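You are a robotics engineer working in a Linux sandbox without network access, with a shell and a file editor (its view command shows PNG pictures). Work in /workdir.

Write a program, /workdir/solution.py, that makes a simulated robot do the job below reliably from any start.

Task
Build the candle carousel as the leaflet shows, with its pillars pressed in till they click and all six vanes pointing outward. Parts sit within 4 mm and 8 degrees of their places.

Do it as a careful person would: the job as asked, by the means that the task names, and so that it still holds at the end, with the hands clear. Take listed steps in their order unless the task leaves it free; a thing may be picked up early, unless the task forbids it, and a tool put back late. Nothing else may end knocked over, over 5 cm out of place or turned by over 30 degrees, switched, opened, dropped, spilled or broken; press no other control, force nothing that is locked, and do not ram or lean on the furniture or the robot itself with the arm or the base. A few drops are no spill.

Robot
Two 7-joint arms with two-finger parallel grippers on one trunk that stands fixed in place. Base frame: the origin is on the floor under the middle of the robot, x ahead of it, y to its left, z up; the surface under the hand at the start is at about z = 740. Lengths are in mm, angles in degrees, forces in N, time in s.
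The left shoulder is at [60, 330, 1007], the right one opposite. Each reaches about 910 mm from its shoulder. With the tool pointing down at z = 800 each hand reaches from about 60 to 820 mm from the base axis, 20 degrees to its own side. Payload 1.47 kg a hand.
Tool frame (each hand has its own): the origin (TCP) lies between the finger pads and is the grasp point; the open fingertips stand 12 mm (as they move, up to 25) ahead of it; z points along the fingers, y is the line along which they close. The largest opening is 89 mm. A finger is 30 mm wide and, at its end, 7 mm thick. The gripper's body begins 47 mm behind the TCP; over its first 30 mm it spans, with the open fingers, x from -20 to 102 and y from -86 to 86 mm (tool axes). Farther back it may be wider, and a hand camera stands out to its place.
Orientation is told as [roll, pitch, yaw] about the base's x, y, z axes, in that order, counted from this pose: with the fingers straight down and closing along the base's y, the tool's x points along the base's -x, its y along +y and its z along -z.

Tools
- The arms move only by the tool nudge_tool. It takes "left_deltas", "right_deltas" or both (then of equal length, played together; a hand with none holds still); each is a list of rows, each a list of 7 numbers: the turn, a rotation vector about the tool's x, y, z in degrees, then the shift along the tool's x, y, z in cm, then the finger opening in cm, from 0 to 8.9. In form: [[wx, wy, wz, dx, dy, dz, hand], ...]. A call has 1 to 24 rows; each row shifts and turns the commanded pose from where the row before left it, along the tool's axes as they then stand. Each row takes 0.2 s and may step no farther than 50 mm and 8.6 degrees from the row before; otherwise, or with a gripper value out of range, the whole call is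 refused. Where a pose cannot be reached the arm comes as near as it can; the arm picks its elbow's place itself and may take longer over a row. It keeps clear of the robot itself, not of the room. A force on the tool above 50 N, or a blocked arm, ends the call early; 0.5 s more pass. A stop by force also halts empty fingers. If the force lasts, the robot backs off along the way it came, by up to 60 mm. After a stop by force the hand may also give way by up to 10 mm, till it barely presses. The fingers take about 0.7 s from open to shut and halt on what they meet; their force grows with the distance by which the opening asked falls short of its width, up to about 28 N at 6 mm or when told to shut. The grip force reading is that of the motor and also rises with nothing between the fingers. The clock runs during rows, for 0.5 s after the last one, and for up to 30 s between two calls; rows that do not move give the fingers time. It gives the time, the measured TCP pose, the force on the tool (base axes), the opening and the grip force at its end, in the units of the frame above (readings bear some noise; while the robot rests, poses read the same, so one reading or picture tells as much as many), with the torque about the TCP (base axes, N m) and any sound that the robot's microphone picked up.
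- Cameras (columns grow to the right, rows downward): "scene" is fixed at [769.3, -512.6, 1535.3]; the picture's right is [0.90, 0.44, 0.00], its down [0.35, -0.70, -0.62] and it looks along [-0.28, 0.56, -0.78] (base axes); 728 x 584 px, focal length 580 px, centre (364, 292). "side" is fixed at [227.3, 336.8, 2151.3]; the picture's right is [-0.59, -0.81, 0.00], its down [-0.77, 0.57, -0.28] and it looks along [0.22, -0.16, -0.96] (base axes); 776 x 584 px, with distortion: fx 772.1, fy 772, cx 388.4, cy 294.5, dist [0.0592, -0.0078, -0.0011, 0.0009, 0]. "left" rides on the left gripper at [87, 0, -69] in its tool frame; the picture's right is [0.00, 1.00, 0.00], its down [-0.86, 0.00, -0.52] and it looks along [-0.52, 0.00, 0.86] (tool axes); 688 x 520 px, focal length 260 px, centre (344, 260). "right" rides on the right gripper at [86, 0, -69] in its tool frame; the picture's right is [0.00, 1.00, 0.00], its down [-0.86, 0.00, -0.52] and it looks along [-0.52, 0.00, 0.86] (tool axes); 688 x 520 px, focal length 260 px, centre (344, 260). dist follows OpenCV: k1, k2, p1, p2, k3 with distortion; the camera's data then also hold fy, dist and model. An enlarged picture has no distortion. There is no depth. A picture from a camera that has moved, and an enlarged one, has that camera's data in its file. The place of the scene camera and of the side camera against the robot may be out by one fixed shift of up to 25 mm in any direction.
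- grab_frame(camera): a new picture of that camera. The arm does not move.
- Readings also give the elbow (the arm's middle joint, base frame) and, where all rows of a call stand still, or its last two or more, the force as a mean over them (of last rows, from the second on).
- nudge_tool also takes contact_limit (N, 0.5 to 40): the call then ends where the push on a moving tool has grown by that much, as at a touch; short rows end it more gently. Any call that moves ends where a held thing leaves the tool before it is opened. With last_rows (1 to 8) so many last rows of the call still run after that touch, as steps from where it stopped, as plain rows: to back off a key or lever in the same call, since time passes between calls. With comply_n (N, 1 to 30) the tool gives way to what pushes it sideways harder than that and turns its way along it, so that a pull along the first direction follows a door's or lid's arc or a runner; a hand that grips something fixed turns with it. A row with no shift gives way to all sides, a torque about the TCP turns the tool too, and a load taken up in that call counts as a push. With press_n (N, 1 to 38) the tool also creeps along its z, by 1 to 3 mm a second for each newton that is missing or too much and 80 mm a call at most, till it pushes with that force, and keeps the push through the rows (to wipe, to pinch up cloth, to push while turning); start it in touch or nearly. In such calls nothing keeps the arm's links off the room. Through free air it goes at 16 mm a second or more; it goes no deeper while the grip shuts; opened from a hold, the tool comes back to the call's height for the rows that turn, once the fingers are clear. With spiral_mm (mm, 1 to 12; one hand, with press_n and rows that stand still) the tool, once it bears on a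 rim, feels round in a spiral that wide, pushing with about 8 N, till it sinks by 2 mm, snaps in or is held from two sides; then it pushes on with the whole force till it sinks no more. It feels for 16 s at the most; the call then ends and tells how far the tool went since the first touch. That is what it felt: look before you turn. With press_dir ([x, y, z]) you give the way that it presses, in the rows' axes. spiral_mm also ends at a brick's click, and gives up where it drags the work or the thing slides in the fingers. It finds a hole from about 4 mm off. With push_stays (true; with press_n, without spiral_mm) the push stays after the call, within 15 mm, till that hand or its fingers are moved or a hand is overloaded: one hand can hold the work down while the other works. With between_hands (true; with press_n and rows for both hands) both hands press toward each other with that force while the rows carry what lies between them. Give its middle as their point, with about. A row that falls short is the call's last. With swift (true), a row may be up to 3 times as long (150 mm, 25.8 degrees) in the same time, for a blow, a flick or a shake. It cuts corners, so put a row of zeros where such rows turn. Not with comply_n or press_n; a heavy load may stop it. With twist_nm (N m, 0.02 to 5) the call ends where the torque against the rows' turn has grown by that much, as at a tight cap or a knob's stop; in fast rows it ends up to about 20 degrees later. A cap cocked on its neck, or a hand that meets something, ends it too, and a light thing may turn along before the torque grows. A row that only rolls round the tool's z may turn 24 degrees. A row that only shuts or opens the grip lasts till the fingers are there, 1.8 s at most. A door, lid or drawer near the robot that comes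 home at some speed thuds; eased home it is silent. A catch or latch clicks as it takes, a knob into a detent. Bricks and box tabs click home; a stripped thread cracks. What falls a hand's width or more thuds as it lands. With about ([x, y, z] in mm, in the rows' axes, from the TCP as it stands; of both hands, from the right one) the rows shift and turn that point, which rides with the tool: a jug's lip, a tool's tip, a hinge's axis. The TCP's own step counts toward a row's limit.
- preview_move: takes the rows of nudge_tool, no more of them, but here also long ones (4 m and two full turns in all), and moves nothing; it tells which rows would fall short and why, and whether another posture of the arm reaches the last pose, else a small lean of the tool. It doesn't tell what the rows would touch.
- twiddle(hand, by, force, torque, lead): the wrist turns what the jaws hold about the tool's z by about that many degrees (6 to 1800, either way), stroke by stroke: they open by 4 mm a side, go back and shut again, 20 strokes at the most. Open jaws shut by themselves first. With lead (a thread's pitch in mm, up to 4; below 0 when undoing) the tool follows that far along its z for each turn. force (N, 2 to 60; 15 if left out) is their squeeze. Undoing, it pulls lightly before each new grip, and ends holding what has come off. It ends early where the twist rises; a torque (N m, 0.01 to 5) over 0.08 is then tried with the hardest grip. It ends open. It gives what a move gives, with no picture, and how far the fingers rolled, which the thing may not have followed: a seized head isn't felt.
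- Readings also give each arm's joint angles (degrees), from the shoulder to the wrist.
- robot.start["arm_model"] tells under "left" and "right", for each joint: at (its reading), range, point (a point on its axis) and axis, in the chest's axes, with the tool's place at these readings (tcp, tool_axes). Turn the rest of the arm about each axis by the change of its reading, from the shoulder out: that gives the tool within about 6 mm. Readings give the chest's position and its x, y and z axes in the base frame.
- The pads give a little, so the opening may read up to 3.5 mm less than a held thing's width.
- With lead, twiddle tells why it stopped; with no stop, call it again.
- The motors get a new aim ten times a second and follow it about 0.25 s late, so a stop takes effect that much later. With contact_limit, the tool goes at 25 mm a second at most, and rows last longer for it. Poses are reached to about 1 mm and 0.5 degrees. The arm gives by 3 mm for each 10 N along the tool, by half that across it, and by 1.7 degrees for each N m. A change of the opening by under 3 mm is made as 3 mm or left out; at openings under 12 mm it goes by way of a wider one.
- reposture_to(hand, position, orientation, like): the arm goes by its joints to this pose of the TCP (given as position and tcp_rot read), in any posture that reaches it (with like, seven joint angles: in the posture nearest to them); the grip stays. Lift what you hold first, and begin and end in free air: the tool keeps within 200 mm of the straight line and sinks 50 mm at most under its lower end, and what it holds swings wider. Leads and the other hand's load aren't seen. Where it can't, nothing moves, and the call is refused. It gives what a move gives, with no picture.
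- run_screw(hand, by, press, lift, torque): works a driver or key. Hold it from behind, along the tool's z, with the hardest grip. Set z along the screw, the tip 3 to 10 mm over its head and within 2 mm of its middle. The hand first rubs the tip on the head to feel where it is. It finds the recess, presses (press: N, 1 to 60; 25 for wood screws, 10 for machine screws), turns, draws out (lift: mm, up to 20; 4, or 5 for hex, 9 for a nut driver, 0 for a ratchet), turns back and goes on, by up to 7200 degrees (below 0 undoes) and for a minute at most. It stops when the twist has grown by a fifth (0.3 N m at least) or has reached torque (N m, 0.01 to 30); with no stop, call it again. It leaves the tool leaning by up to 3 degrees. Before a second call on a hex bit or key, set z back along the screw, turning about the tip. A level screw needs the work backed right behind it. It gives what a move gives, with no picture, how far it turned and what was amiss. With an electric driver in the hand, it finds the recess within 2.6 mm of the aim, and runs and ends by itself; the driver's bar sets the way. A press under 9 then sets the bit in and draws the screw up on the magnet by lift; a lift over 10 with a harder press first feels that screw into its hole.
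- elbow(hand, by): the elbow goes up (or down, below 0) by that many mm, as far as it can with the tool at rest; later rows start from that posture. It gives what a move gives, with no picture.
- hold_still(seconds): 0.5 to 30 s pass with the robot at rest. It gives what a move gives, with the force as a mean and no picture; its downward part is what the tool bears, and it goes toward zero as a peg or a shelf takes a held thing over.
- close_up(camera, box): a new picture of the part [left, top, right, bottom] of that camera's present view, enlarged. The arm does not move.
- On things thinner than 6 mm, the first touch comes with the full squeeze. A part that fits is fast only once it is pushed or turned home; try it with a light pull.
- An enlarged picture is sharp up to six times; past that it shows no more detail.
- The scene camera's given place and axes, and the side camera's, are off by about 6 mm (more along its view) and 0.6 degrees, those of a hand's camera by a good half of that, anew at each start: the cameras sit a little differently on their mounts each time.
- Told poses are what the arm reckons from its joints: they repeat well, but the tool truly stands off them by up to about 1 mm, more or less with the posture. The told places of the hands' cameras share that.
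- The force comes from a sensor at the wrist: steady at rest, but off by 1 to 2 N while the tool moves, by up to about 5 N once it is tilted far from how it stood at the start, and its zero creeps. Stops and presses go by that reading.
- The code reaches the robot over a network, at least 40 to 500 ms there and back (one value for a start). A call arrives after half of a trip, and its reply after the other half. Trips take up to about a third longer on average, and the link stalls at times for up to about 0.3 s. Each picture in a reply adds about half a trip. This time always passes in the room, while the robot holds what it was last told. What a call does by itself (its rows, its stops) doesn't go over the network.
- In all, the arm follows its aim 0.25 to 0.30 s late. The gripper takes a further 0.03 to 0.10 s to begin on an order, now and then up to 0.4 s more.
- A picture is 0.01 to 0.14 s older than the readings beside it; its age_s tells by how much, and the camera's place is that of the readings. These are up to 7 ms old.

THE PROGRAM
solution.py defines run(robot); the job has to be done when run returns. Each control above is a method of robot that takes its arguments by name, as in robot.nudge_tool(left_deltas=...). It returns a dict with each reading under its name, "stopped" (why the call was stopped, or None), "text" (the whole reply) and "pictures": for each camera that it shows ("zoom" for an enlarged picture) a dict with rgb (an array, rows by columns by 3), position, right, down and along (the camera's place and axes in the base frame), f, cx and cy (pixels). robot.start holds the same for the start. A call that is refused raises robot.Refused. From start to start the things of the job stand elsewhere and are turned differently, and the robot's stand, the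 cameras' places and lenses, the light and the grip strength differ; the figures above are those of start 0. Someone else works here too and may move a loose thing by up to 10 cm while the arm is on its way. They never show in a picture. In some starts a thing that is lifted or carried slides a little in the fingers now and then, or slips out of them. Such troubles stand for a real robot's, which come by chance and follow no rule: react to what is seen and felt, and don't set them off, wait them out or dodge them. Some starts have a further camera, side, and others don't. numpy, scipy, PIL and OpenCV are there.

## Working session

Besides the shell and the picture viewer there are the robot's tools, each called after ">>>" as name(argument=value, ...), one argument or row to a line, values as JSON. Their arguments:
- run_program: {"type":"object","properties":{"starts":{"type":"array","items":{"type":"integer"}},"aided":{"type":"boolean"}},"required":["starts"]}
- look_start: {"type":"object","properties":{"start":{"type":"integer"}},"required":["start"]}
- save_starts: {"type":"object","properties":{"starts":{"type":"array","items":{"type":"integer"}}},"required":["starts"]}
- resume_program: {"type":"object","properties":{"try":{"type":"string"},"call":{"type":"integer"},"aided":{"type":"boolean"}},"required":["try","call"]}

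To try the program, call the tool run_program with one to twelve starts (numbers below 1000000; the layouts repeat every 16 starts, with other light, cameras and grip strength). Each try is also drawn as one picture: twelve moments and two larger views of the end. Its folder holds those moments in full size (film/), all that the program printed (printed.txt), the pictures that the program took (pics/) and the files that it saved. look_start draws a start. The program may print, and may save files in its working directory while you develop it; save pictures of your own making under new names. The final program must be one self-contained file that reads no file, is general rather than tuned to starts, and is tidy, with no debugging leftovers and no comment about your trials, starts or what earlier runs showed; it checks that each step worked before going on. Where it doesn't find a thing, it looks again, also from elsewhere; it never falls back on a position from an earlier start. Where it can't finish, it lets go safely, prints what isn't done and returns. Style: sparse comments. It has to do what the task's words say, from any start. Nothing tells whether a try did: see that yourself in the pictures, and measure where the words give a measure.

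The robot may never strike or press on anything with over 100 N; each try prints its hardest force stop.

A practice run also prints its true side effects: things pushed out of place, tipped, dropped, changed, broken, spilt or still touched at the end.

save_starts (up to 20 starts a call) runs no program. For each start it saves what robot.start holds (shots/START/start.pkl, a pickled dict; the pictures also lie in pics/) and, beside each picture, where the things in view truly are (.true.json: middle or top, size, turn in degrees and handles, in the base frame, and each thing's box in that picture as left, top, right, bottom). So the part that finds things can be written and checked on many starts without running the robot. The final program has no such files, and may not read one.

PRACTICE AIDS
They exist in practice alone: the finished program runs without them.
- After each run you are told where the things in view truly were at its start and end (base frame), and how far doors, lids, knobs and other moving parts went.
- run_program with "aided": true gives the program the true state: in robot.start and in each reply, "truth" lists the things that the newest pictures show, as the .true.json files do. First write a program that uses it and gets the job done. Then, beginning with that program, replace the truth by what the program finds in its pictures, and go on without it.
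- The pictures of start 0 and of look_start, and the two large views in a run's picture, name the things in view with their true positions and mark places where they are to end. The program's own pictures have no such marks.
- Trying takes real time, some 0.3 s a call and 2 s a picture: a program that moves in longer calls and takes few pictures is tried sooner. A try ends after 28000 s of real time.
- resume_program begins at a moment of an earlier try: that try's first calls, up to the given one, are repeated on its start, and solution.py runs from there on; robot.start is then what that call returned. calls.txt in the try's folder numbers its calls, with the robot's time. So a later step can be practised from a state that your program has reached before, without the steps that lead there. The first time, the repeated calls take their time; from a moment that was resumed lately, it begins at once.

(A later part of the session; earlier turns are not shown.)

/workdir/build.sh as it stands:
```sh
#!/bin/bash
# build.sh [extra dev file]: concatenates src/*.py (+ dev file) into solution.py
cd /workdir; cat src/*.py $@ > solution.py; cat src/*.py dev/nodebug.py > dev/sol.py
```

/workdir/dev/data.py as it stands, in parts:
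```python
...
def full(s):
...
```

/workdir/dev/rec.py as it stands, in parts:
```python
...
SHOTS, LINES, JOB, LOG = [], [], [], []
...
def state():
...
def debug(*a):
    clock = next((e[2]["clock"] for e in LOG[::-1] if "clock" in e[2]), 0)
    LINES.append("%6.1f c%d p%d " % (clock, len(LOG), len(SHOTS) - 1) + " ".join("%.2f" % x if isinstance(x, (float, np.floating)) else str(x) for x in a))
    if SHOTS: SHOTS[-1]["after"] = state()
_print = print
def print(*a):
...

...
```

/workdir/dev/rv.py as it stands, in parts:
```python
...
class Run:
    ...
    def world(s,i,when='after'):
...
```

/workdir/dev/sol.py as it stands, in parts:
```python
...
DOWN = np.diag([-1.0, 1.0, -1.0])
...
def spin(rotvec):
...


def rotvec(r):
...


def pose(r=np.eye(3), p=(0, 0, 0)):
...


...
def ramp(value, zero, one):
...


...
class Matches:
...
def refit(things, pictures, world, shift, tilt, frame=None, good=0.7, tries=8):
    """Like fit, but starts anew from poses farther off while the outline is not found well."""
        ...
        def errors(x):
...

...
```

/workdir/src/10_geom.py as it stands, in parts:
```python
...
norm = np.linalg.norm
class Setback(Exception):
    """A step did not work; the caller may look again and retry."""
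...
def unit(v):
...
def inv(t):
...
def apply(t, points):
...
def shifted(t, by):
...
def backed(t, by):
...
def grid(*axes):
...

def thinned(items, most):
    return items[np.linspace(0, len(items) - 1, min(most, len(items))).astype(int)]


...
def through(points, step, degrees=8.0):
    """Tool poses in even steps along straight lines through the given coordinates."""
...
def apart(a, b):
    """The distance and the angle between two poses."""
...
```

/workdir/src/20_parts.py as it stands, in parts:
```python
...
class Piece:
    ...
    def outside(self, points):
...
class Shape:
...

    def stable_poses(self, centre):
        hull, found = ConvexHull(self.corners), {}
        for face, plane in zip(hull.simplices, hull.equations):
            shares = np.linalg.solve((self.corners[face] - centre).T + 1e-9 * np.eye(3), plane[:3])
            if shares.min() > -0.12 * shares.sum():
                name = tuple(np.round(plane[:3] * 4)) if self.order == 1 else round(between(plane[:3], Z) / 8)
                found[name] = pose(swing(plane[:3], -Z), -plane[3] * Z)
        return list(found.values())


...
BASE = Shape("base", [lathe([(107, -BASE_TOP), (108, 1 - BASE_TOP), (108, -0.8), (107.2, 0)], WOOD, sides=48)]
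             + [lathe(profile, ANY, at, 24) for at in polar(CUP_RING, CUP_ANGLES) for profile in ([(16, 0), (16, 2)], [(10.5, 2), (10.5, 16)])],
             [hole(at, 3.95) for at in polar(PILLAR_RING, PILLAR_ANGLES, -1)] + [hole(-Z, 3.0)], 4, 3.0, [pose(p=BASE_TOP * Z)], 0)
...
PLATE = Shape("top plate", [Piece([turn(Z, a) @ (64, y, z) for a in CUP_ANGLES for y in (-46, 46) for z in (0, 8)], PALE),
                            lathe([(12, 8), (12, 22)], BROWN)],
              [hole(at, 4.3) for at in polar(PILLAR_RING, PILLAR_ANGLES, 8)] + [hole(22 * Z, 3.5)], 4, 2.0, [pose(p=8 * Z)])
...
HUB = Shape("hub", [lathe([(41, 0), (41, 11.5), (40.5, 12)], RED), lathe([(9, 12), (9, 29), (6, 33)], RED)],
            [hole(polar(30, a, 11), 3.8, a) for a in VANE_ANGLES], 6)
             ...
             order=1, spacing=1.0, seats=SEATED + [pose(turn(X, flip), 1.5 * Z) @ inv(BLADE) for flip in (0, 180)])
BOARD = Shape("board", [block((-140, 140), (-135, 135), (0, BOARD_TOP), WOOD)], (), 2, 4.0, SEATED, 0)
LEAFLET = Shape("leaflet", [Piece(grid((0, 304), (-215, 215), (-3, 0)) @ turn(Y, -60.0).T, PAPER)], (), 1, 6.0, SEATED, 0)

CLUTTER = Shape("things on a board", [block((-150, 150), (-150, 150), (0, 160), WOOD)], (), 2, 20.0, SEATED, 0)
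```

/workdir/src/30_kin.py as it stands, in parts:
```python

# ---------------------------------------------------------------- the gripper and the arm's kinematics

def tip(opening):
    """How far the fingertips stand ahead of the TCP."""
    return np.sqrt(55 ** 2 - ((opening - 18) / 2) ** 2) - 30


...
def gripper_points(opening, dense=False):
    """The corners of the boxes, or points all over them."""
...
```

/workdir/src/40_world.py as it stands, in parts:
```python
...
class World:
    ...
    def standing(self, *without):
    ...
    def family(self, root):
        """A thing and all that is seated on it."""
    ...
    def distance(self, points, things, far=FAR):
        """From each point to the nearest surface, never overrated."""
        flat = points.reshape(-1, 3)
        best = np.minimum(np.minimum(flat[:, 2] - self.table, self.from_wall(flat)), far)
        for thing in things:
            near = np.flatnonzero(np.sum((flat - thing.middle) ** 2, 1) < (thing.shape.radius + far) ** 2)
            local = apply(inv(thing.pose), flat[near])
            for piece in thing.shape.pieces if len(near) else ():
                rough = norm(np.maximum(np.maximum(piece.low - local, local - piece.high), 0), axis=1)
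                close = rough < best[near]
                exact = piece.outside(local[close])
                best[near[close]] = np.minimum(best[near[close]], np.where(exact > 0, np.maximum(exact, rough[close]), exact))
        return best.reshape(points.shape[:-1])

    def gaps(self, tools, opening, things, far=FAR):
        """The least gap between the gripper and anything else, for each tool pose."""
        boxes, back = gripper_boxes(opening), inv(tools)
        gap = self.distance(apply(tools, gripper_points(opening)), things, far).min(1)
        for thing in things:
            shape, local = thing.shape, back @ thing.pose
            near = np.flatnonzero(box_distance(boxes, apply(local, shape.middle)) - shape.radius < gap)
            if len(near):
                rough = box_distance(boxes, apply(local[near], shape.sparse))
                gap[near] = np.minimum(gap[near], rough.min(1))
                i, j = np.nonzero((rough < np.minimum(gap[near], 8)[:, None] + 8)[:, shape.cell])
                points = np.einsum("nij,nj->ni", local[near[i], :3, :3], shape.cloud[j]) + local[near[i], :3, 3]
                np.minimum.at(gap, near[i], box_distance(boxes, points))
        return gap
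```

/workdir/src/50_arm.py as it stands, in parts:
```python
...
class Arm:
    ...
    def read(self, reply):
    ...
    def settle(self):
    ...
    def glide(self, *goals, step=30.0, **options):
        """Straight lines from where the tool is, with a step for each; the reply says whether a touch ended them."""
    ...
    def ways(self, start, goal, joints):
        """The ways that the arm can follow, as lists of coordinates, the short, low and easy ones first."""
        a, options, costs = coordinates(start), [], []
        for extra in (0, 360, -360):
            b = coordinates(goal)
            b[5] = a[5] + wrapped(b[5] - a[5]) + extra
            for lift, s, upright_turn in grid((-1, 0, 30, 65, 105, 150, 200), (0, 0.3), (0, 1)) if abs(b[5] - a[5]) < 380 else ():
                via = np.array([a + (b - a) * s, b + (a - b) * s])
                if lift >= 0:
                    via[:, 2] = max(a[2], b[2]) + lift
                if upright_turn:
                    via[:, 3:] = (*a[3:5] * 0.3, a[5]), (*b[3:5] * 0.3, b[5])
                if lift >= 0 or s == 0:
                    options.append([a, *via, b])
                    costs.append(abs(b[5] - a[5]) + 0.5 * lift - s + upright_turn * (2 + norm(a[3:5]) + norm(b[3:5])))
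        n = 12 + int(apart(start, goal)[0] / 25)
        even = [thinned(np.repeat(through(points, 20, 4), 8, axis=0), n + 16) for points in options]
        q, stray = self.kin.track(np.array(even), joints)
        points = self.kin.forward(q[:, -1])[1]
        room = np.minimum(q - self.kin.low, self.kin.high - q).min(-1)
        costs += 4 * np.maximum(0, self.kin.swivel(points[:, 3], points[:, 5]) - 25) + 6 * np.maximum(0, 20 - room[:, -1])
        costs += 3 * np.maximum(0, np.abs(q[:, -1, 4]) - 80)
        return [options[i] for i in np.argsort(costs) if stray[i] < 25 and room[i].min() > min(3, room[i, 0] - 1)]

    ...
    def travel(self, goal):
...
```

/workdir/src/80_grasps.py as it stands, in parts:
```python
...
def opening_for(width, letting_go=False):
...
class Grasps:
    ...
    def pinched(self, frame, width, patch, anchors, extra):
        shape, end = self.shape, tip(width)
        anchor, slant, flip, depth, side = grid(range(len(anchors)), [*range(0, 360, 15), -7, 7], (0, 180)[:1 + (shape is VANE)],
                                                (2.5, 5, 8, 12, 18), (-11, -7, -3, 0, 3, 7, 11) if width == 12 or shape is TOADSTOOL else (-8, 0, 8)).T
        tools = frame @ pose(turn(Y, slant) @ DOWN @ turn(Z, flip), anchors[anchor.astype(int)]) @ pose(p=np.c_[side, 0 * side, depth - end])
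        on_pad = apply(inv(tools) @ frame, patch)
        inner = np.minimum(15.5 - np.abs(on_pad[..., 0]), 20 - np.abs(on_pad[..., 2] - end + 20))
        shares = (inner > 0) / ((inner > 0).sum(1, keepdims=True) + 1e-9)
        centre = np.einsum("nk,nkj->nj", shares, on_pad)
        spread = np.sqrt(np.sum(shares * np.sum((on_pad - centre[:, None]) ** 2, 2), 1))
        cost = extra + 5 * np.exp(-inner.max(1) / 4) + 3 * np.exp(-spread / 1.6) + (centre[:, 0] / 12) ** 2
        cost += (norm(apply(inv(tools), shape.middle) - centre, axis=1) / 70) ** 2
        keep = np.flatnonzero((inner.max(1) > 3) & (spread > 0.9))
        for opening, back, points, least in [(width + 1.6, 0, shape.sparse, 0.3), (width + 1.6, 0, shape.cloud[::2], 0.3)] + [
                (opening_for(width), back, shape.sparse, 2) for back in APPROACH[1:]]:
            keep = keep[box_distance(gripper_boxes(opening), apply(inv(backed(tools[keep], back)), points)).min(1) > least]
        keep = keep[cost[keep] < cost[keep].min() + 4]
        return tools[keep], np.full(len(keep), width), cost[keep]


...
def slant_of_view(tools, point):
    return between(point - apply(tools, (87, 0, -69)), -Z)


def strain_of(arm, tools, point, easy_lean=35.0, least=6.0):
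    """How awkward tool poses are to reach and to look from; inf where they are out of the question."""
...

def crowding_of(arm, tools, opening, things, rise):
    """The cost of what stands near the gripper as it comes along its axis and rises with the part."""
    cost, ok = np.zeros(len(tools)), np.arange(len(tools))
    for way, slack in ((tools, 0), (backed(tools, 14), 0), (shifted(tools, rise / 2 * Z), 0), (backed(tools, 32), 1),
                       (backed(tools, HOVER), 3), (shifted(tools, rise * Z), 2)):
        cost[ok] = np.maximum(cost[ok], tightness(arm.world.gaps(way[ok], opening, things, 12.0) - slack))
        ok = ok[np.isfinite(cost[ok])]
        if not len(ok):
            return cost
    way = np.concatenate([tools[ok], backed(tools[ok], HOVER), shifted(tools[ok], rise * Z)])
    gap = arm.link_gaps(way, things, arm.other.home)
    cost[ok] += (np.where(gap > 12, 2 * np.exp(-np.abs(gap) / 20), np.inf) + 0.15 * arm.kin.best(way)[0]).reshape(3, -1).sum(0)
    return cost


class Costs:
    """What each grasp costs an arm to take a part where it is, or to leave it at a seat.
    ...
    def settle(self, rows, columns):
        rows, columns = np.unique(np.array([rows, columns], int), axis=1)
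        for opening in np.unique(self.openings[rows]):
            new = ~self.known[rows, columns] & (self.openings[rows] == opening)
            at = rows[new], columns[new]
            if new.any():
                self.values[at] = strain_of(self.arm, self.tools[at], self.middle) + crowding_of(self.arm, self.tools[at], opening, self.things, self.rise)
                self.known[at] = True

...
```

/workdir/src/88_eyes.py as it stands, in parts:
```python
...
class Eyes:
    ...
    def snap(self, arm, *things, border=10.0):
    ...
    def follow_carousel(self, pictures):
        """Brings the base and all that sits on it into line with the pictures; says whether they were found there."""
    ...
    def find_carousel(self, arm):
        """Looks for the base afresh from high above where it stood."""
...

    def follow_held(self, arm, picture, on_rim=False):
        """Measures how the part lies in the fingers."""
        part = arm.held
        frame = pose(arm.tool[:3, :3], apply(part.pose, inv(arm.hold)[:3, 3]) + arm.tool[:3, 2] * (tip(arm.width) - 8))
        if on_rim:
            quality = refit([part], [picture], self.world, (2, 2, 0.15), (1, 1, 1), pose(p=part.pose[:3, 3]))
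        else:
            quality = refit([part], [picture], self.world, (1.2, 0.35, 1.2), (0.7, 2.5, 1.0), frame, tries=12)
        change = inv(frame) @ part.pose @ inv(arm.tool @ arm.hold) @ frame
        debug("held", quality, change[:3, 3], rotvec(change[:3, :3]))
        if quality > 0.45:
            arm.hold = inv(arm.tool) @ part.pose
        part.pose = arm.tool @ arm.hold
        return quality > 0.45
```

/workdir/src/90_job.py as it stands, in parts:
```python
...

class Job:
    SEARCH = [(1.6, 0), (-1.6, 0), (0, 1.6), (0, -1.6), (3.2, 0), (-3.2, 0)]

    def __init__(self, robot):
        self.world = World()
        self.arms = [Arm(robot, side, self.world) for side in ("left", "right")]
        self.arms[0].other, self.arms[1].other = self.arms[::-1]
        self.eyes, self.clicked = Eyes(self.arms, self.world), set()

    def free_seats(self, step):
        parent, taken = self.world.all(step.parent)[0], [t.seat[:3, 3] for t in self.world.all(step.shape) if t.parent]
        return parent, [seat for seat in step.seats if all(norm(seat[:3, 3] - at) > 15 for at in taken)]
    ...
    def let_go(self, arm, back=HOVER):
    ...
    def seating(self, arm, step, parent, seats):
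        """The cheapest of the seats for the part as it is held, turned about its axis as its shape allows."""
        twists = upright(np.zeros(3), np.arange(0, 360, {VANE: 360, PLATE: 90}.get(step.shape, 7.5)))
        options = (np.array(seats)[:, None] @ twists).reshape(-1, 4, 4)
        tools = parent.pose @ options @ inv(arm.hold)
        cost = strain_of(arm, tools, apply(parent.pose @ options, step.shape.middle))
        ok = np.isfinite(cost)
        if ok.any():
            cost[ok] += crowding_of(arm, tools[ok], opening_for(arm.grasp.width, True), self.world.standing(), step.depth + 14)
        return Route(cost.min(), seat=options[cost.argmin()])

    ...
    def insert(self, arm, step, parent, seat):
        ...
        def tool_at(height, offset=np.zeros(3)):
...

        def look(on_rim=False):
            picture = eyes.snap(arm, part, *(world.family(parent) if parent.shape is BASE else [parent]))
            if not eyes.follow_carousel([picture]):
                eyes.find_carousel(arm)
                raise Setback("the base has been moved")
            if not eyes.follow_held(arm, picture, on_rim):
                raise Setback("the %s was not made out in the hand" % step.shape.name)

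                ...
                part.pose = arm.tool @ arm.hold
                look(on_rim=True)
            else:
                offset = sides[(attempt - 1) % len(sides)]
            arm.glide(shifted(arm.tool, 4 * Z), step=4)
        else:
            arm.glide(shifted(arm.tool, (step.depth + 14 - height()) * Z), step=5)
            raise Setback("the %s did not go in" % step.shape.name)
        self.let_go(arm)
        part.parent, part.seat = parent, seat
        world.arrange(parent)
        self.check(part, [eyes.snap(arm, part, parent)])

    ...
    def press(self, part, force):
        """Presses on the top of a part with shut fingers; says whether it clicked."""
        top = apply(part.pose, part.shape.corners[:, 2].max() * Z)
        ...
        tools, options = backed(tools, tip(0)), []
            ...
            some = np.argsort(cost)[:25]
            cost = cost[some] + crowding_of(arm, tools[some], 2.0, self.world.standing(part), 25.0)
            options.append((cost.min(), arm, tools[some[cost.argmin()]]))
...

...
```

View /workdir/v/a.png

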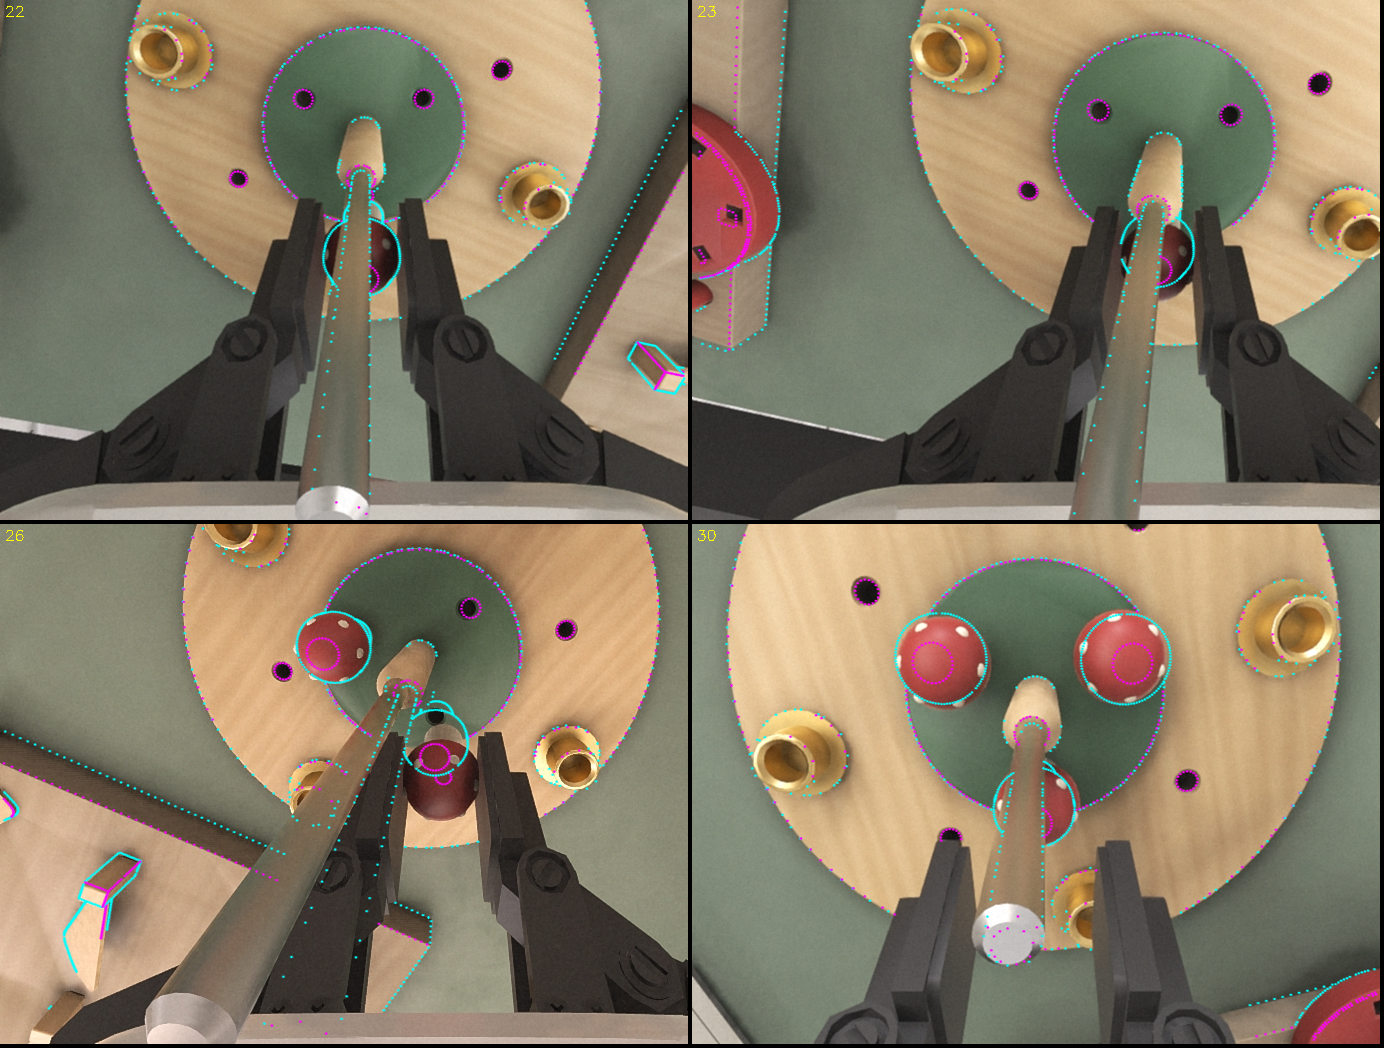

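```bash
cd /workdir && cat > dev/t11.py <<'E'
from rv import *
r=Run(int(sys.argv[1]),int(sys.argv[2])); lo,hi=int(sys.argv[3]),int(sys.argv[4])
def T(rep,s): return pose(Rotation.from_euler("xyz", rep[s+"_tcp_rot"], degrees=True).as_matrix() @ DOWN, rep[s+"_position"])
cmd={s:T(r.R['start'],s) for s in('left','right')}; last='left'
for i,(n,kw,rep,_) in enumerate(r.log):
    if n in('preview_move','close_up','grab_frame'): continue
    for s in cmd:
        if s+'_deltas' in kw:
            last=s
            for row in kw[s+'_deltas']: cmd[s]=cmd[s]@pose(spin(row[:3]),np.array(row[3:6])*10)
    if n in('reposture_to','elbow'): last=kw['hand']
    if n=='reposture_to': cmd[last]=pose(Rotation.from_euler("xyz", kw['orientation'], degrees=True).as_matrix() @ DOWN,kw['position'])
    m=T(rep,last)
    if lo<=i+1<=hi: print(i+1,n[:5],last[0],len(kw.get(last+'_deltas',[])),'STOP' if rep['stopped'] else '',m[:3,3],'err',m[:3,3]-cmd[last][:3,3],rotvec(m[:3,:3]@cmd[last][:3,:3].T),rep[last+'_force'])
    if rep['stopped']: cmd[last]=m
E
cd dev; python t11.py 13 10 83 119; grep -E "^ *11[5-7]" ../runs/013_start10/calls.txt | cut -c1-600
```

```text
83 elbow r 0  [ 292.6 -396.3 1019.6] err [ 0.46 -0.6   0.61] [-0.1   0.25  0.02] [-0.3, 0.8, -0.7]
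85 nudge r 10  [ 399.9 -399.9 1110.2] err [ 0.75 -0.31  0.35] [-0.29 -0.04  0.17] [-0.5, 0.0, 0.0]
87 nudge l 13  [577.8 236.8 902. ] err [-0.45  0.22 -0.23] [-0.09  0.05  0.28] [0.3, -0.1, 0.1]
88 hold_ l 0  [577.5 237.  901.6] err [-0.75  0.42 -0.63] [-0.09  0.05  0.28] [0.0, 0.3, -0.1]
90 nudge l 16  [578.4 235.9 858.3] err [-0.39  0.01 -0.79] [-0.17 -0.06  0.39] [-0.1, 0.5, -0.4]
91 nudge l 1  [578.3 235.9 858.3] err [-0.49  0.01 -0.79] [-0.17 -0.06 -0.11] [-0.2, 0.7, -0.3]
92 nudge l 7  [578.3 236.1 890.3] err [-0.52  0.3  -0.79] [-0.17 -0.06 -0.11] [-0.2, 0.8, -1.0]
94 nudge l 13  [525.1  11.  890.8] err [ 0.49  0.57 -0.79] [-0.23 -0.26  0.13] [0.1, 0.5, -0.9]
95 hold_ l 0  [524.9  10.7 890.8] err [ 0.29  0.27 -0.79] [-0.27 -0.06  0.03] [-0.2, 0.7, -0.8]
97 nudge l 2  [524.4  11.8 883. ] err [ 0.22  0.71 -0.63] [-0.16  0.13  0.2 ] [-0.1, 0.7, -0.6]
98 hold_ l 0  [524.3  11.5 882.9] err [ 0.12  0.41 -0.73] [-0.16  0.13  0.2 ] [-0.1, 0.6, -0.7]
99 nudge l 24  [524.9  11.2 862. ] err [ 0.49  0.24 -0.07] [ 0.16 -0.15 -0.12] [-0.4, 1.0, 1.1]
100 nudge l 1  [524.7  11.1 860.8] err [ 0.29  0.14 -1.27] [ 0.16 -0.15 -0.12] [-0.2, 0.6, -0.3]
101 nudge l 6  [524.   11.4 905.7] err [-0.07  0.42 -1.37] [ 0.16 -0.15 -0.12] [0.0, 0.7, -0.5]
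102 hold_ l 0  [523.6  11.1 906.2] err [-0.47  0.12 -0.87] [ 0.16 -0.15 -0.12] [-0.2, 0.9, -0.5]
105 nudge l 24  [367.5 436.3 836.8] err [-1.07  0.61 -1.22] [-0.24  0.27  0.07] [0.2, 0.5, -0.2]
106 hold_ l 0  [367.9 436.1 837. ] err [-0.67  0.41 -1.02] [-0.1   0.1   0.19] [0.1, 0.5, -0.1]
108 nudge l 16  [364.5 425.1 794.7] err [ 0.06  0.67 -1.17] [-0.21  0.09 -0.1 ] [0.2, 0.6, 0.0]
109 nudge l 1  [364.5 425.1 793.8] err [ 0.06  0.67 -2.07] [-0.21  0.09 -0.1 ] [0.2, 0.4, 0.3]
110 nudge l 7  [364.1 425.  825.8] err [-0.29  0.69 -2.07] [-0.21  0.09 -0.1 ] [0.1, 0.6, -0.3]
112 nudge l 23  [494.8   4.5 841.2] err [ 0.27  0.73 -0.33] [-0.33 -0.23 -0.12] [-0.7, 1.3, -0.3]
113 hold_ l 0  [494.6   4.7 841.3] err [ 0.07  0.93 -0.23] [-0.36 -0.13 -0.11] [-0.7, 1.3, -0.3]
115 nudge l 3  [494.4   1.9 830. ] err [ 0.63 -0.2  -0.92] [-0.18  0.02 -0.  ] [-0.5, 1.2, -0.4]
116 hold_ l 0  [494.3   2.2 830. ] err [ 0.53  0.1  -0.92] [-0.18  0.02 -0.  ] [-0.5, 1.2, -0.4]
117 nudge l 18 STOP [494.    3.3 823.1] err [0.84 0.45 7.68] [-0.16  0.03  0.16] [0.1, 1.5, -0.6]
118 hold_ l 0  [494.1   3.  823.3] err [ 0.1 -0.3  0.2] [0. 0. 0.] [-0.1, 1.4, -0.7]
115 208.1 s nudge_tool
116 209.4 s hold_still
117 212.7 s nudge_tool
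```

```bash
cd /workdir
python - <<'E'
import re
def sub(f,a,b,n=1):
    s=open(f).read(); assert s.count(a)>=1,(f,a); open(f,'w').write(s.replace(a,b) if n==0 else s.replace(a,b,n))
sub('src/10_geom.py','''def thinned(items, most):
    return items[np.linspace(0, len(items) - 1, min(most, len(items))).astype(int)]''','''def resampled(items, count):
    return items[np.linspace(0, len(items) - 1, count).astype(int)]


def thinned(items, most):
    return resampled(items, min(most, len(items)))''')
sub('src/50_arm.py','thinned(np.repeat(through(points, 20, 4), 8, axis=0), n + 16)','resampled(through(points, 20, 4), n + 16)')
sub('src/20_parts.py','''    def stable_poses(self, centre):''','''    def distance(self, points, far):
        """From points to the surface, up to `far` and never overrated."""
        best = np.full(points.shape[:-1], far, float)
        for piece in self.pieces:
            rough = norm(np.maximum(np.maximum(piece.low - points, points - piece.high), 0), axis=-1)
            close = rough < best
            exact = piece.outside(points[close])
            best[close] = np.minimum(best[close], np.where(exact > 0, np.maximum(exact, rough[close]), exact))
        return best

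    def stable_poses(self, centre):''')
sub('src/20_parts.py','''SEATED, 0)

CLUTTER''','''SEATED, 0)
CLUTTER''')
s=open('src/40_world.py').read()
a=s.index('            local = apply(inv(thing.pose), flat[near])'); b=s.index('        return best.reshape')
s=s[:a]+'''            if len(near):
                best[near] = thing.shape.distance(apply(inv(thing.pose), flat[near]), best[near])
'''+s[b:]
s=s.replace('"""From each point to the nearest surface, never overrated."""\n        ','')
open('src/40_world.py','w').write(s)
sub('src/30_kin.py','''# ---------------------------------------------------------------- the gripper and the arm's kinematics
''','''
# ---------------------------------------------------------------- the gripper and the arm's kinematics

EYE = np.array([87.0, 0, -69])

''')
sub('src/80_grasps.py','''        keep = keep[cost[keep] < cost[keep].min() + 4]
''','''        opening = opening_for(width)
        keep = keep[shape.distance(apply(backed(tools[keep], tip(opening) - end), gripper_points(opening)[:, None][:, 0]), 3.0).min(1) > 1.5]
        keep = keep[cost[keep] < cost[keep].min() + 4]
'''.replace('[:, None][:, 0]',''))
sub('src/80_grasps.py','apply(tools, (87, 0, -69))','apply(tools, EYE)')
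sub('src/80_grasps.py','''def crowding_of(arm, tools, opening, things, rise):
    """The cost of what stands near the gripper as it comes along its axis and rises with the part."""''','''def crowding_of(arm, tools, opening, things, rise, point):
    """The cost of what stands near the gripper as it comes along its axis and rises with the part, or hides the point."""''')
sub('src/80_grasps.py','''.reshape(3, -1).sum(0)
    return cost''','''.reshape(3, -1).sum(0)
    eyes, shares = apply(tools[ok], EYE)[:, None] + rise * Z, np.linspace(0.05, 0.8, 24)
    sight = arm.world.distance(eyes + (point + rise / 2 * Z - eyes) * shares[:, None], things, 12.0) / shares
    cost[ok] += 3 * ramp(sight.min(1), 14, 2)
    return cost''')
sub('src/80_grasps.py','opening, self.things, self.rise)','opening, self.things, self.rise, self.middle)')
sub('src/90_job.py','''        cost = strain_of(arm, tools, apply(parent.pose @ options, step.shape.middle))
        ok = np.isfinite(cost)
        if ok.any():
            cost[ok] += crowding_of(arm, tools[ok], opening_for(arm.grasp.width, True), self.world.standing(), step.depth + 14)
''','''        middles = apply(parent.pose @ options, step.shape.middle)
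        cost = strain_of(arm, tools, middles)
        for some in np.split(np.arange(len(tools)), len(seats)):
            ok = some[np.isfinite(cost[some])]
            if len(ok):
                cost[ok] += crowding_of(arm, tools[ok], opening_for(arm.grasp.width, True), self.world.standing(), step.depth + 14, middles[ok[0]])
''')
sub('src/90_job.py','self.world.standing(part), 25.0)','self.world.standing(part), 25.0, top)')
sub('src/90_job.py','''class Job:
    SEARCH = [(1.6, 0), (-1.6, 0), (0, 1.6), (0, -1.6), (3.2, 0), (-3.2, 0)]

''','''class Aim:
    """Guesses of how far a held part truly is from where it seems to be, weeded out by where it lands."""

    def __init__(self, sight):
        self.rng = rng = np.random.default_rng(0)
        self.errors = (rng.normal(size=(5000, 3)) * 0.8 + rng.normal(size=(5000, 1)) * sight) * rng.choice((1, 1, 2.2), (5000, 1))
        self.weights = np.ones(5000)

    def missed(self, offset, sunk):
        off = norm((self.errors + offset)[:, :2], axis=1)
        expected = self.errors[:, 2] + 1.2 * np.maximum(2.8 - off, 0)
        self.weights *= (0.05 + ramp(off, 0.7, 1.6)) * (0.02 + np.exp(-0.5 * ((sunk - expected) / 0.7) ** 2))
        self.errors += self.rng.normal(size=self.errors.shape) * 0.15

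    def best(self):
        offsets = grid(*[np.arange(-5, 5.1, 0.5)] * 2, [0])
        return offsets[np.argmax(np.exp(-0.5 * np.sum((offsets[:, None] + self.errors)[..., :2] ** 2, 2)) @ self.weights)]


class Job:
''')
s=open('src/90_job.py').read()
a=s.index('        def look(on_rim=False):'); b=s.index('        self.let_go(arm)\n        part.parent')
s=s[:a]+'''        def look():
            picture = eyes.snap(arm, part, *(world.family(parent) if parent.shape is BASE else [parent]))
            if not eyes.follow_carousel([picture]):
                eyes.find_carousel(arm)
                raise Setback("the base has been moved")
            if not eyes.follow_held(arm, picture):
                raise Setback("the %s was not made out in the hand" % step.shape.name)

        def miss():
            return part.pose[:3, 3] - (tool_at(step.depth) @ arm.hold)[:3, 3]

        def height():
            return (inv(parent.pose @ seat) @ part.pose)[2, 3]

        sight = unit(apply(tool_at(0), EYE) - (parent.pose @ seat)[:3, 3])
        peek = {PLATE: 65, HUB: 45}.get(step.shape, 0)
        hover = next((t for t in (tool_at(step.depth + 14, -unit(sight * (1, 1, 0)) * peek * share) for share in (1, 0.6, 0.3))
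                      if np.isfinite(arm.kin.best(t[None])[0][0])), tool_at(step.depth + 14))
        arm.travel(hover)
        look()
        if max(apart(tool_at(step.depth + 14), arm.tool)) > 5:
            arm.glide(tool_at(step.depth + 14), step=12)
            if not peek:
                look()
        aim, offset, rim = Aim(sight), np.zeros(3), 12.0 if step.shape is PLATE else step.depth
        above = step.depth
        for attempt in range(7):
            arm.glide(tool_at(above + 4, offset), step=4)
            arm.settle()
            way = [tool_at(h, offset) for h in (above + 2.5, above - 4, min(above - 4, rim + 3), -3.5)]
            reply = arm.glide(*way, step=(1.5, 1, 2.5, 1), contact_limit=3.0)
            above = rim if height() < rim + 8 else step.depth
            landed = miss(), above - height()
            debug("down", attempt, bool(reply["stopped"]), height(), arm.force, offset, landed[0])
            if 1.5 < height() < above - 1:
                arm.glide(shifted(arm.tool, -(height() + 3) * Z), step=0.7, contact_limit=9.0)
                debug("on", height(), arm.force)
            if height() < 0.4 * rim:
                break
            aim.missed(*landed)
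            offset = aim.best()
            arm.glide(shifted(arm.tool, (above + 4 - height()) * Z), step=4)
        else:
            arm.glide(shifted(arm.tool, (step.depth + 14 - height()) * Z), step=5)
            raise Setback("the %s did not go in" % step.shape.name)
'''+s[b:]
open('src/90_job.py','w').write(s)
s=open('src/88_eyes.py').read()
a=s.index('        if on_rim:'); b=s.index('        change = inv(frame)')
s=s[:a]+'        quality = refit([part], [picture], self.world, (1.2, 0.35, 1.2), (0.7, 2.5, 1.0), frame, tries=12)\n'+s[b:]
s=s.replace('picture, on_rim=False','picture')
open('src/88_eyes.py','w').write(s)
sub('dev/rec.py','    if SHOTS: SHOTS[-1]["after"] = state()','    if SHOTS and a[0] in ("pick", "held", "check", "take", "carousel", "turntable", "hub") or SHOTS and "after" not in SHOTS[-1]: SHOTS[-1]["after"] = state()')
E
./build.sh dev/rec.py; cd dev; export OPENBLAS_NUM_THREADS=1; time python t10.py 4 10
```

```text
4
   turnt | t0 l1.0 w5 l6 1s
   toads | t1 l3.2 w24 l7 | t0 l3.3 w24 l6 | NONE [78] 31s
   pilla | t0 r1.7 w16 l7 | t0 r1.4 w16 l6 | t0 r1.4 w16 l0 | t0 r1.4 w16 l0 4s
   top p | t0 l1.7 w24 l6 0s
   candl | t0 l1.9 w13 l0 | t0 l2.0 w13 l0 | t1 r1.0 w13 l6 | t0 r4.7 w13 l7 73s
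   hub | t0 l1.3 w18 l6 0s
   vane | t30 r6.7 w12 l7 | t31 r6.5 w12 l1 | t1 r1.8 w12 l1 | t0 r6.9 w12 l22 | t1 r7.0 w12 l31 | t0 r6.8 w12 l29 9s
10
   turnt | t0 l0.9 w5 l0 1s
   toads | t0 r3.5 w24 l6 | t0 l3.3 w24 l6 | t0 l3.6 w24 l6 16s
   pilla | t0 l1.7 w16 l15 | t0 r1.4 w16 l6 | t0 r1.3 w16 l0 | t0 r1.3 w16 l0 6s
   top p | t0 l1.1 w24 l0 0s
   candl | t0 l1.4 w13 l0 | t1 l1.0 w13 l5 | t0 l1.0 w13 l6 | t0 l1.5 w13 l6 11s
   hub | t0 l0.9 w18 l0 0s
   vane | t30 l4.0 w12 l32 | t29 r3.7 w12 l29 | t30 l3.6 w12 l30 | t2 l6.9 w12 l29 | t1 r6.8 w12 l29 | t0 l5.9 w12 l22 13s
real	2m0.519s
user	2m45.941s
sys	0m1.043s
```

>>> run_program(
  starts=[10,2,6,3],
)

```text
start 10: the program ran to its end; ended at 659 s after 338 calls; force stops 0; side effects: pyramid candle0 is still touched; picture: runs/014_start10/film.png
truly, at the start (base frame, mm): carousel base middle [524.0, 11.0, 758.0], turned -99.0 degrees; green turntable middle [577.0, 236.0, 823.0], turned -97.0 degrees; red toadstool middle [405.0, 440.0, 772.0], turned -97.0 degrees; red toadstool middle [363.0, 424.0, 763.0], turned -106.0 degrees; red toadstool middle [317.0, 267.0, 763.0], turned -52.0 degrees; carousel top plate middle [574.0, 382.0, 777.0], turned -97.0 degrees; red fan hub middle [445.0, 219.0, 774.0], turned -94.0 degrees; fan vane middle [336.0, -151.0, 755.0], turned -53.0 degrees; fan vane middle [449.0, -415.0, 755.0], turned 110.0 degrees; fan vane middle [431.0, -204.0, 763.0], turned -92.0 degrees; fan vane middle [428.0, -319.0, 763.0], turned -92.0 degrees; fan vane middle [336.0, -290.0, 755.0], turned 13.0 degrees; fan vane middle [498.0, -321.0, 763.0], turned -92.0 degrees; thin red candle middle [465.0, 433.0, 779.0], turned -97.0 degrees; thin red candle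 middle [458.0, 376.0, 779.0], turned -97.0 degrees; thin red candle middle [381.0, 274.0, 779.0], turned -97.0 degrees
truly, at the end (base frame, mm): carousel base middle [524.0, 11.0, 758.0], turned -99.0 degrees; green turntable middle [524.0, 11.0, 827.0], turned -35.0 degrees; red toadstool middle [496.0, 13.0, 787.0], turned -13.0 degrees; red toadstool middle [539.0, 34.0, 787.0], turned -53.0 degrees; red toadstool middle [536.0, -14.0, 787.0], turned -18.0 degrees; carousel top plate middle [524.0, 12.0, 876.0], turned 81.0 degrees; red fan hub middle [445.0, 219.0, 774.0], turned -94.0 degrees; fan vane middle [336.0, -151.0, 755.0], turned -53.0 degrees; fan vane middle [449.0, -415.0, 755.0], turned 110.0 degrees; fan vane middle [431.0, -204.0, 763.0], turned -92.0 degrees; fan vane middle [428.0, -319.0, 763.0], turned -92.0 degrees; fan vane middle [336.0, -290.0, 755.0], turned 13.0 degrees; fan vane middle [498.0, -321.0, 763.0], turned -92.0 degrees; thin red candle middle [430.0, 171.0, 1031.0], turned -72.0 degrees; thin red candle middle [458.0, 376.0, 779.0], turned -97.0 degrees; thin red candle middle [381.0, 274.0, 779.0], turned -97.0 degrees
 521.5 c264 p43 !! a pillar did not click
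 646.3 c323 p50 !! no free way for the left hand
 650.4 c326 p50 !! no free way for the left hand
 654.5 c329 p50 !! no free way for the left hand
 658.6 c332 p50 !! no free way for the left hand
cpu 81 calls 332 pics 51

start 2: the program ran to its end; ended at 668 s after 361 calls; force stops 0; side effects: none; picture: runs/014_start2/film.png
truly, at the start (base frame, mm): carousel base middle [465.0, 62.0, 758.0], turned -93.0 degrees; green turntable middle [512.0, 287.0, 823.0], turned -92.0 degrees; red toadstool middle [390.0, 520.0, 763.0], turned 79.0 degrees; red toadstool middle [322.0, 418.0, 772.0], turned -92.0 degrees; red toadstool middle [274.0, 272.0, 763.0], turned 6.0 degrees; carousel top plate middle [498.0, 431.0, 777.0], turned -92.0 degrees; red fan hub middle [404.0, 239.0, 774.0], turned 179.0 degrees; fan vane middle [314.0, -178.0, 755.0], turned -23.0 degrees; fan vane middle [328.0, -302.0, 755.0], turned -15.0 degrees; fan vane middle [398.0, -156.0, 763.0], turned -84.0 degrees; fan vane middle [409.0, -270.0, 763.0], turned -84.0 degrees; fan vane middle [468.0, -149.0, 763.0], turned -84.0 degrees; fan vane middle [436.0, -378.0, 752.0], turned 160.0 degrees; thin red candle middle [384.0, 474.0, 779.0], turned -92.0 degrees; thin red candle middle [382.0, 416.0, 779.0], turned -92.0 degrees; thin red candle middle [314.0, 309.0, 779.0], turned -92.0 degrees
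truly, at the end (base frame, mm): carousel base middle [465.0, 62.0, 758.0], turned -93.0 degrees; green turntable middle [464.0, 62.0, 827.0], turned -46.0 degrees; red toadstool middle [485.0, 81.0, 787.0], turned 28.0 degrees; red toadstool middle [471.0, 35.0, 787.0], turned -159.0 degrees; red toadstool middle [438.0, 69.0, 787.0], turned -32.0 degrees; carousel top plate middle [465.0, 62.0, 876.0], turned -3.0 degrees; red fan hub middle [404.0, 239.0, 774.0], turned 179.0 degrees; fan vane middle [314.0, -178.0, 755.0], turned -23.0 degrees; fan vane middle [328.0, -302.0, 755.0], turned -15.0 degrees; fan vane middle [398.0, -156.0, 763.0], turned -84.0 degrees; fan vane middle [409.0, -271.0, 763.0], turned -84.0 degrees; fan vane middle [468.0, -149.0, 763.0], turned -84.0 degrees; fan vane middle [436.0, -378.0, 752.0], turned 160.0 degrees; thin red candle middle [384.0, 474.0, 779.0], turned -92.0 degrees; thin red candle middle [382.0, 416.0, 779.0], turned -92.0 degrees; thin red candle middle [313.0, 309.0, 779.0], turned -92.0 degrees
 632.6 c352 p51 !! no free way for the right hand
 644.1 c355 p51 !! no free way for the right hand
 655.7 c358 p51 !! no free way for the right hand
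 667.6 c361 p51 !! no free way for the right hand
cpu 121 calls 361 pics 52

start 6: the program ran to its end; ended at 620 s after 354 calls; force stops 0; side effects: pyramid candle0 is still touched; picture: runs/014_start6/film.png
truly, at the start (base frame, mm): carousel base middle [495.0, -24.0, 758.0], turned -95.0 degrees; green turntable middle [575.0, 178.0, 823.0], turned -94.0 degrees; red toadstool middle [320.0, 388.0, 763.0], turned -48.0 degrees; red toadstool middle [318.0, 326.0, 763.0], turned 2.0 degrees; red toadstool middle [317.0, 137.0, 763.0], turned 85.0 degrees; carousel top plate middle [564.0, 323.0, 777.0], turned -94.0 degrees; red fan hub middle [459.0, 195.0, 774.0], turned -94.0 degrees; fan vane middle [331.0, -381.0, 752.0], turned 74.0 degrees; fan vane middle [380.0, -375.0, 763.0], turned -87.0 degrees; fan vane middle [443.0, -256.0, 763.0], turned -87.0 degrees; fan vane middle [450.0, -371.0, 763.0], turned -87.0 degrees; fan vane middle [513.0, -251.0, 763.0], turned -86.0 degrees; fan vane middle [478.0, -482.0, 752.0], turned -7.0 degrees; thin red candle middle [452.0, 368.0, 779.0], turned -94.0 degrees; thin red candle middle [448.0, 310.0, 779.0], turned -94.0 degrees; thin red candle middle [377.0, 205.0, 779.0], turned -94.0 degrees
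truly, at the end (base frame, mm): carousel base middle [495.0, -24.0, 758.0], turned -95.0 degrees; green turntable middle [495.0, -24.0, 827.0], turned -133.0 degrees; red toadstool middle [468.0, -32.0, 787.0], turned 136.0 degrees; red toadstool middle [502.0, 3.0, 787.0], turned -119.0 degrees; red toadstool middle [515.0, -43.0, 787.0], turned 2.0 degrees; carousel top plate middle [496.0, -24.0, 876.0], turned -5.0 degrees; red fan hub middle [459.0, 195.0, 774.0], turned -94.0 degrees; fan vane middle [331.0, -381.0, 752.0], turned 74.0 degrees; fan vane middle [380.0, -375.0, 763.0], turned -87.0 degrees; fan vane middle [443.0, -256.0, 763.0], turned -87.0 degrees; fan vane middle [450.0, -371.0, 763.0], turned -87.0 degrees; fan vane middle [513.0, -251.0, 763.0], turned -87.0 degrees; fan vane middle [478.0, -482.0, 752.0], turned -7.0 degrees; thin red candle middle [430.0, 170.0, 1030.0], turned 56.0 degrees; thin red candle middle [448.0, 310.0, 779.0], turned -94.0 degrees; thin red candle middle [377.0, 205.0, 779.0], turned -94.0 degrees
 351.7 c200 p29 !! the left hand fell short
 609.6 c345 p49 !! no free way for the left hand
 612.9 c348 p49 !! no free way for the left hand
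 616.2 c351 p49 !! no free way for the left hand
 619.6 c354 p49 !! no free way for the left hand
cpu 86 calls 354 pics 50

start 3: the program ran to its end; ended at 326 s after 174 calls; force stops 0; side effects: pyramid toadstool1 is still touched; picture: runs/014_start3/film.png
truly, at the start (base frame, mm): carousel base middle [591.0, 58.0, 758.0], turned -132.0 degrees; green turntable middle [735.0, 295.0, 823.0], turned -93.0 degrees; red toadstool middle [551.0, 488.0, 772.0], turned -93.0 degrees; red toadstool middle [470.0, 483.0, 763.0], turned 14.0 degrees; red toadstool middle [492.0, 388.0, 750.0], turned 89.0 degrees; carousel top plate middle [723.0, 440.0, 777.0], turned -93.0 degrees; red fan hub middle [618.0, 312.0, 774.0], turned -93.0 degrees; fan vane middle [484.0, -186.0, 755.0], turned 22.0 degrees; fan vane middle [524.0, -302.0, 763.0], turned -87.0 degrees; fan vane middle [587.0, -183.0, 763.0], turned -87.0 degrees; fan vane middle [593.0, -298.0, 763.0], turned -87.0 degrees; fan vane middle [657.0, -179.0, 763.0], turned -87.0 degrees; fan vane middle [753.0, -379.0, 755.0], turned 24.0 degrees; thin red candle middle [611.0, 484.0, 779.0], turned -93.0 degrees; thin red candle middle [607.0, 426.0, 779.0], turned -93.0 degrees; thin red candle middle [537.0, 320.0, 779.0], turned -93.0 degrees
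truly, at the end (base frame, mm): carousel base middle [591.0, 58.0, 758.0], turned -132.0 degrees; green turntable middle [588.0, 61.0, 827.0], turned -139.0 degrees; red toadstool middle [562.0, 54.0, 787.0], turned -71.0 degrees; red toadstool middle [486.0, 172.0, 1032.0], turned -171.0 degrees; red toadstool middle [599.0, 86.0, 787.0], turned 126.0 degrees; carousel top plate middle [723.0, 440.0, 777.0], turned -93.0 degrees; red fan hub middle [619.0, 312.0, 774.0], turned -93.0 degrees; fan vane middle [484.0, -186.0, 755.0], turned 22.0 degrees; fan vane middle [524.0, -302.0, 763.0], turned -87.0 degrees; fan vane middle [587.0, -183.0, 763.0], turned -87.0 degrees; fan vane middle [593.0, -298.0, 763.0], turned -87.0 degrees; fan vane middle [657.0, -179.0, 763.0], turned -87.0 degrees; fan vane middle [753.0, -379.0, 755.0], turned 24.0 degrees; thin red candle middle [611.0, 484.0, 779.0], turned -93.0 degrees; thin red candle middle [607.0, 426.0, 779.0], turned -93.0 degrees; thin red candle middle [537.0, 320.0, 779.0], turned -93.0 degrees
 268.2 c138 p24 !! no free way for the left hand
 318.7 c163 p27 !! no free way for the left hand
 322.1 c166 p27 !! no free way for the left hand
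 325.5 c169 p27 !! no free way for the left hand
cpu 53 calls 169 pics 28
```

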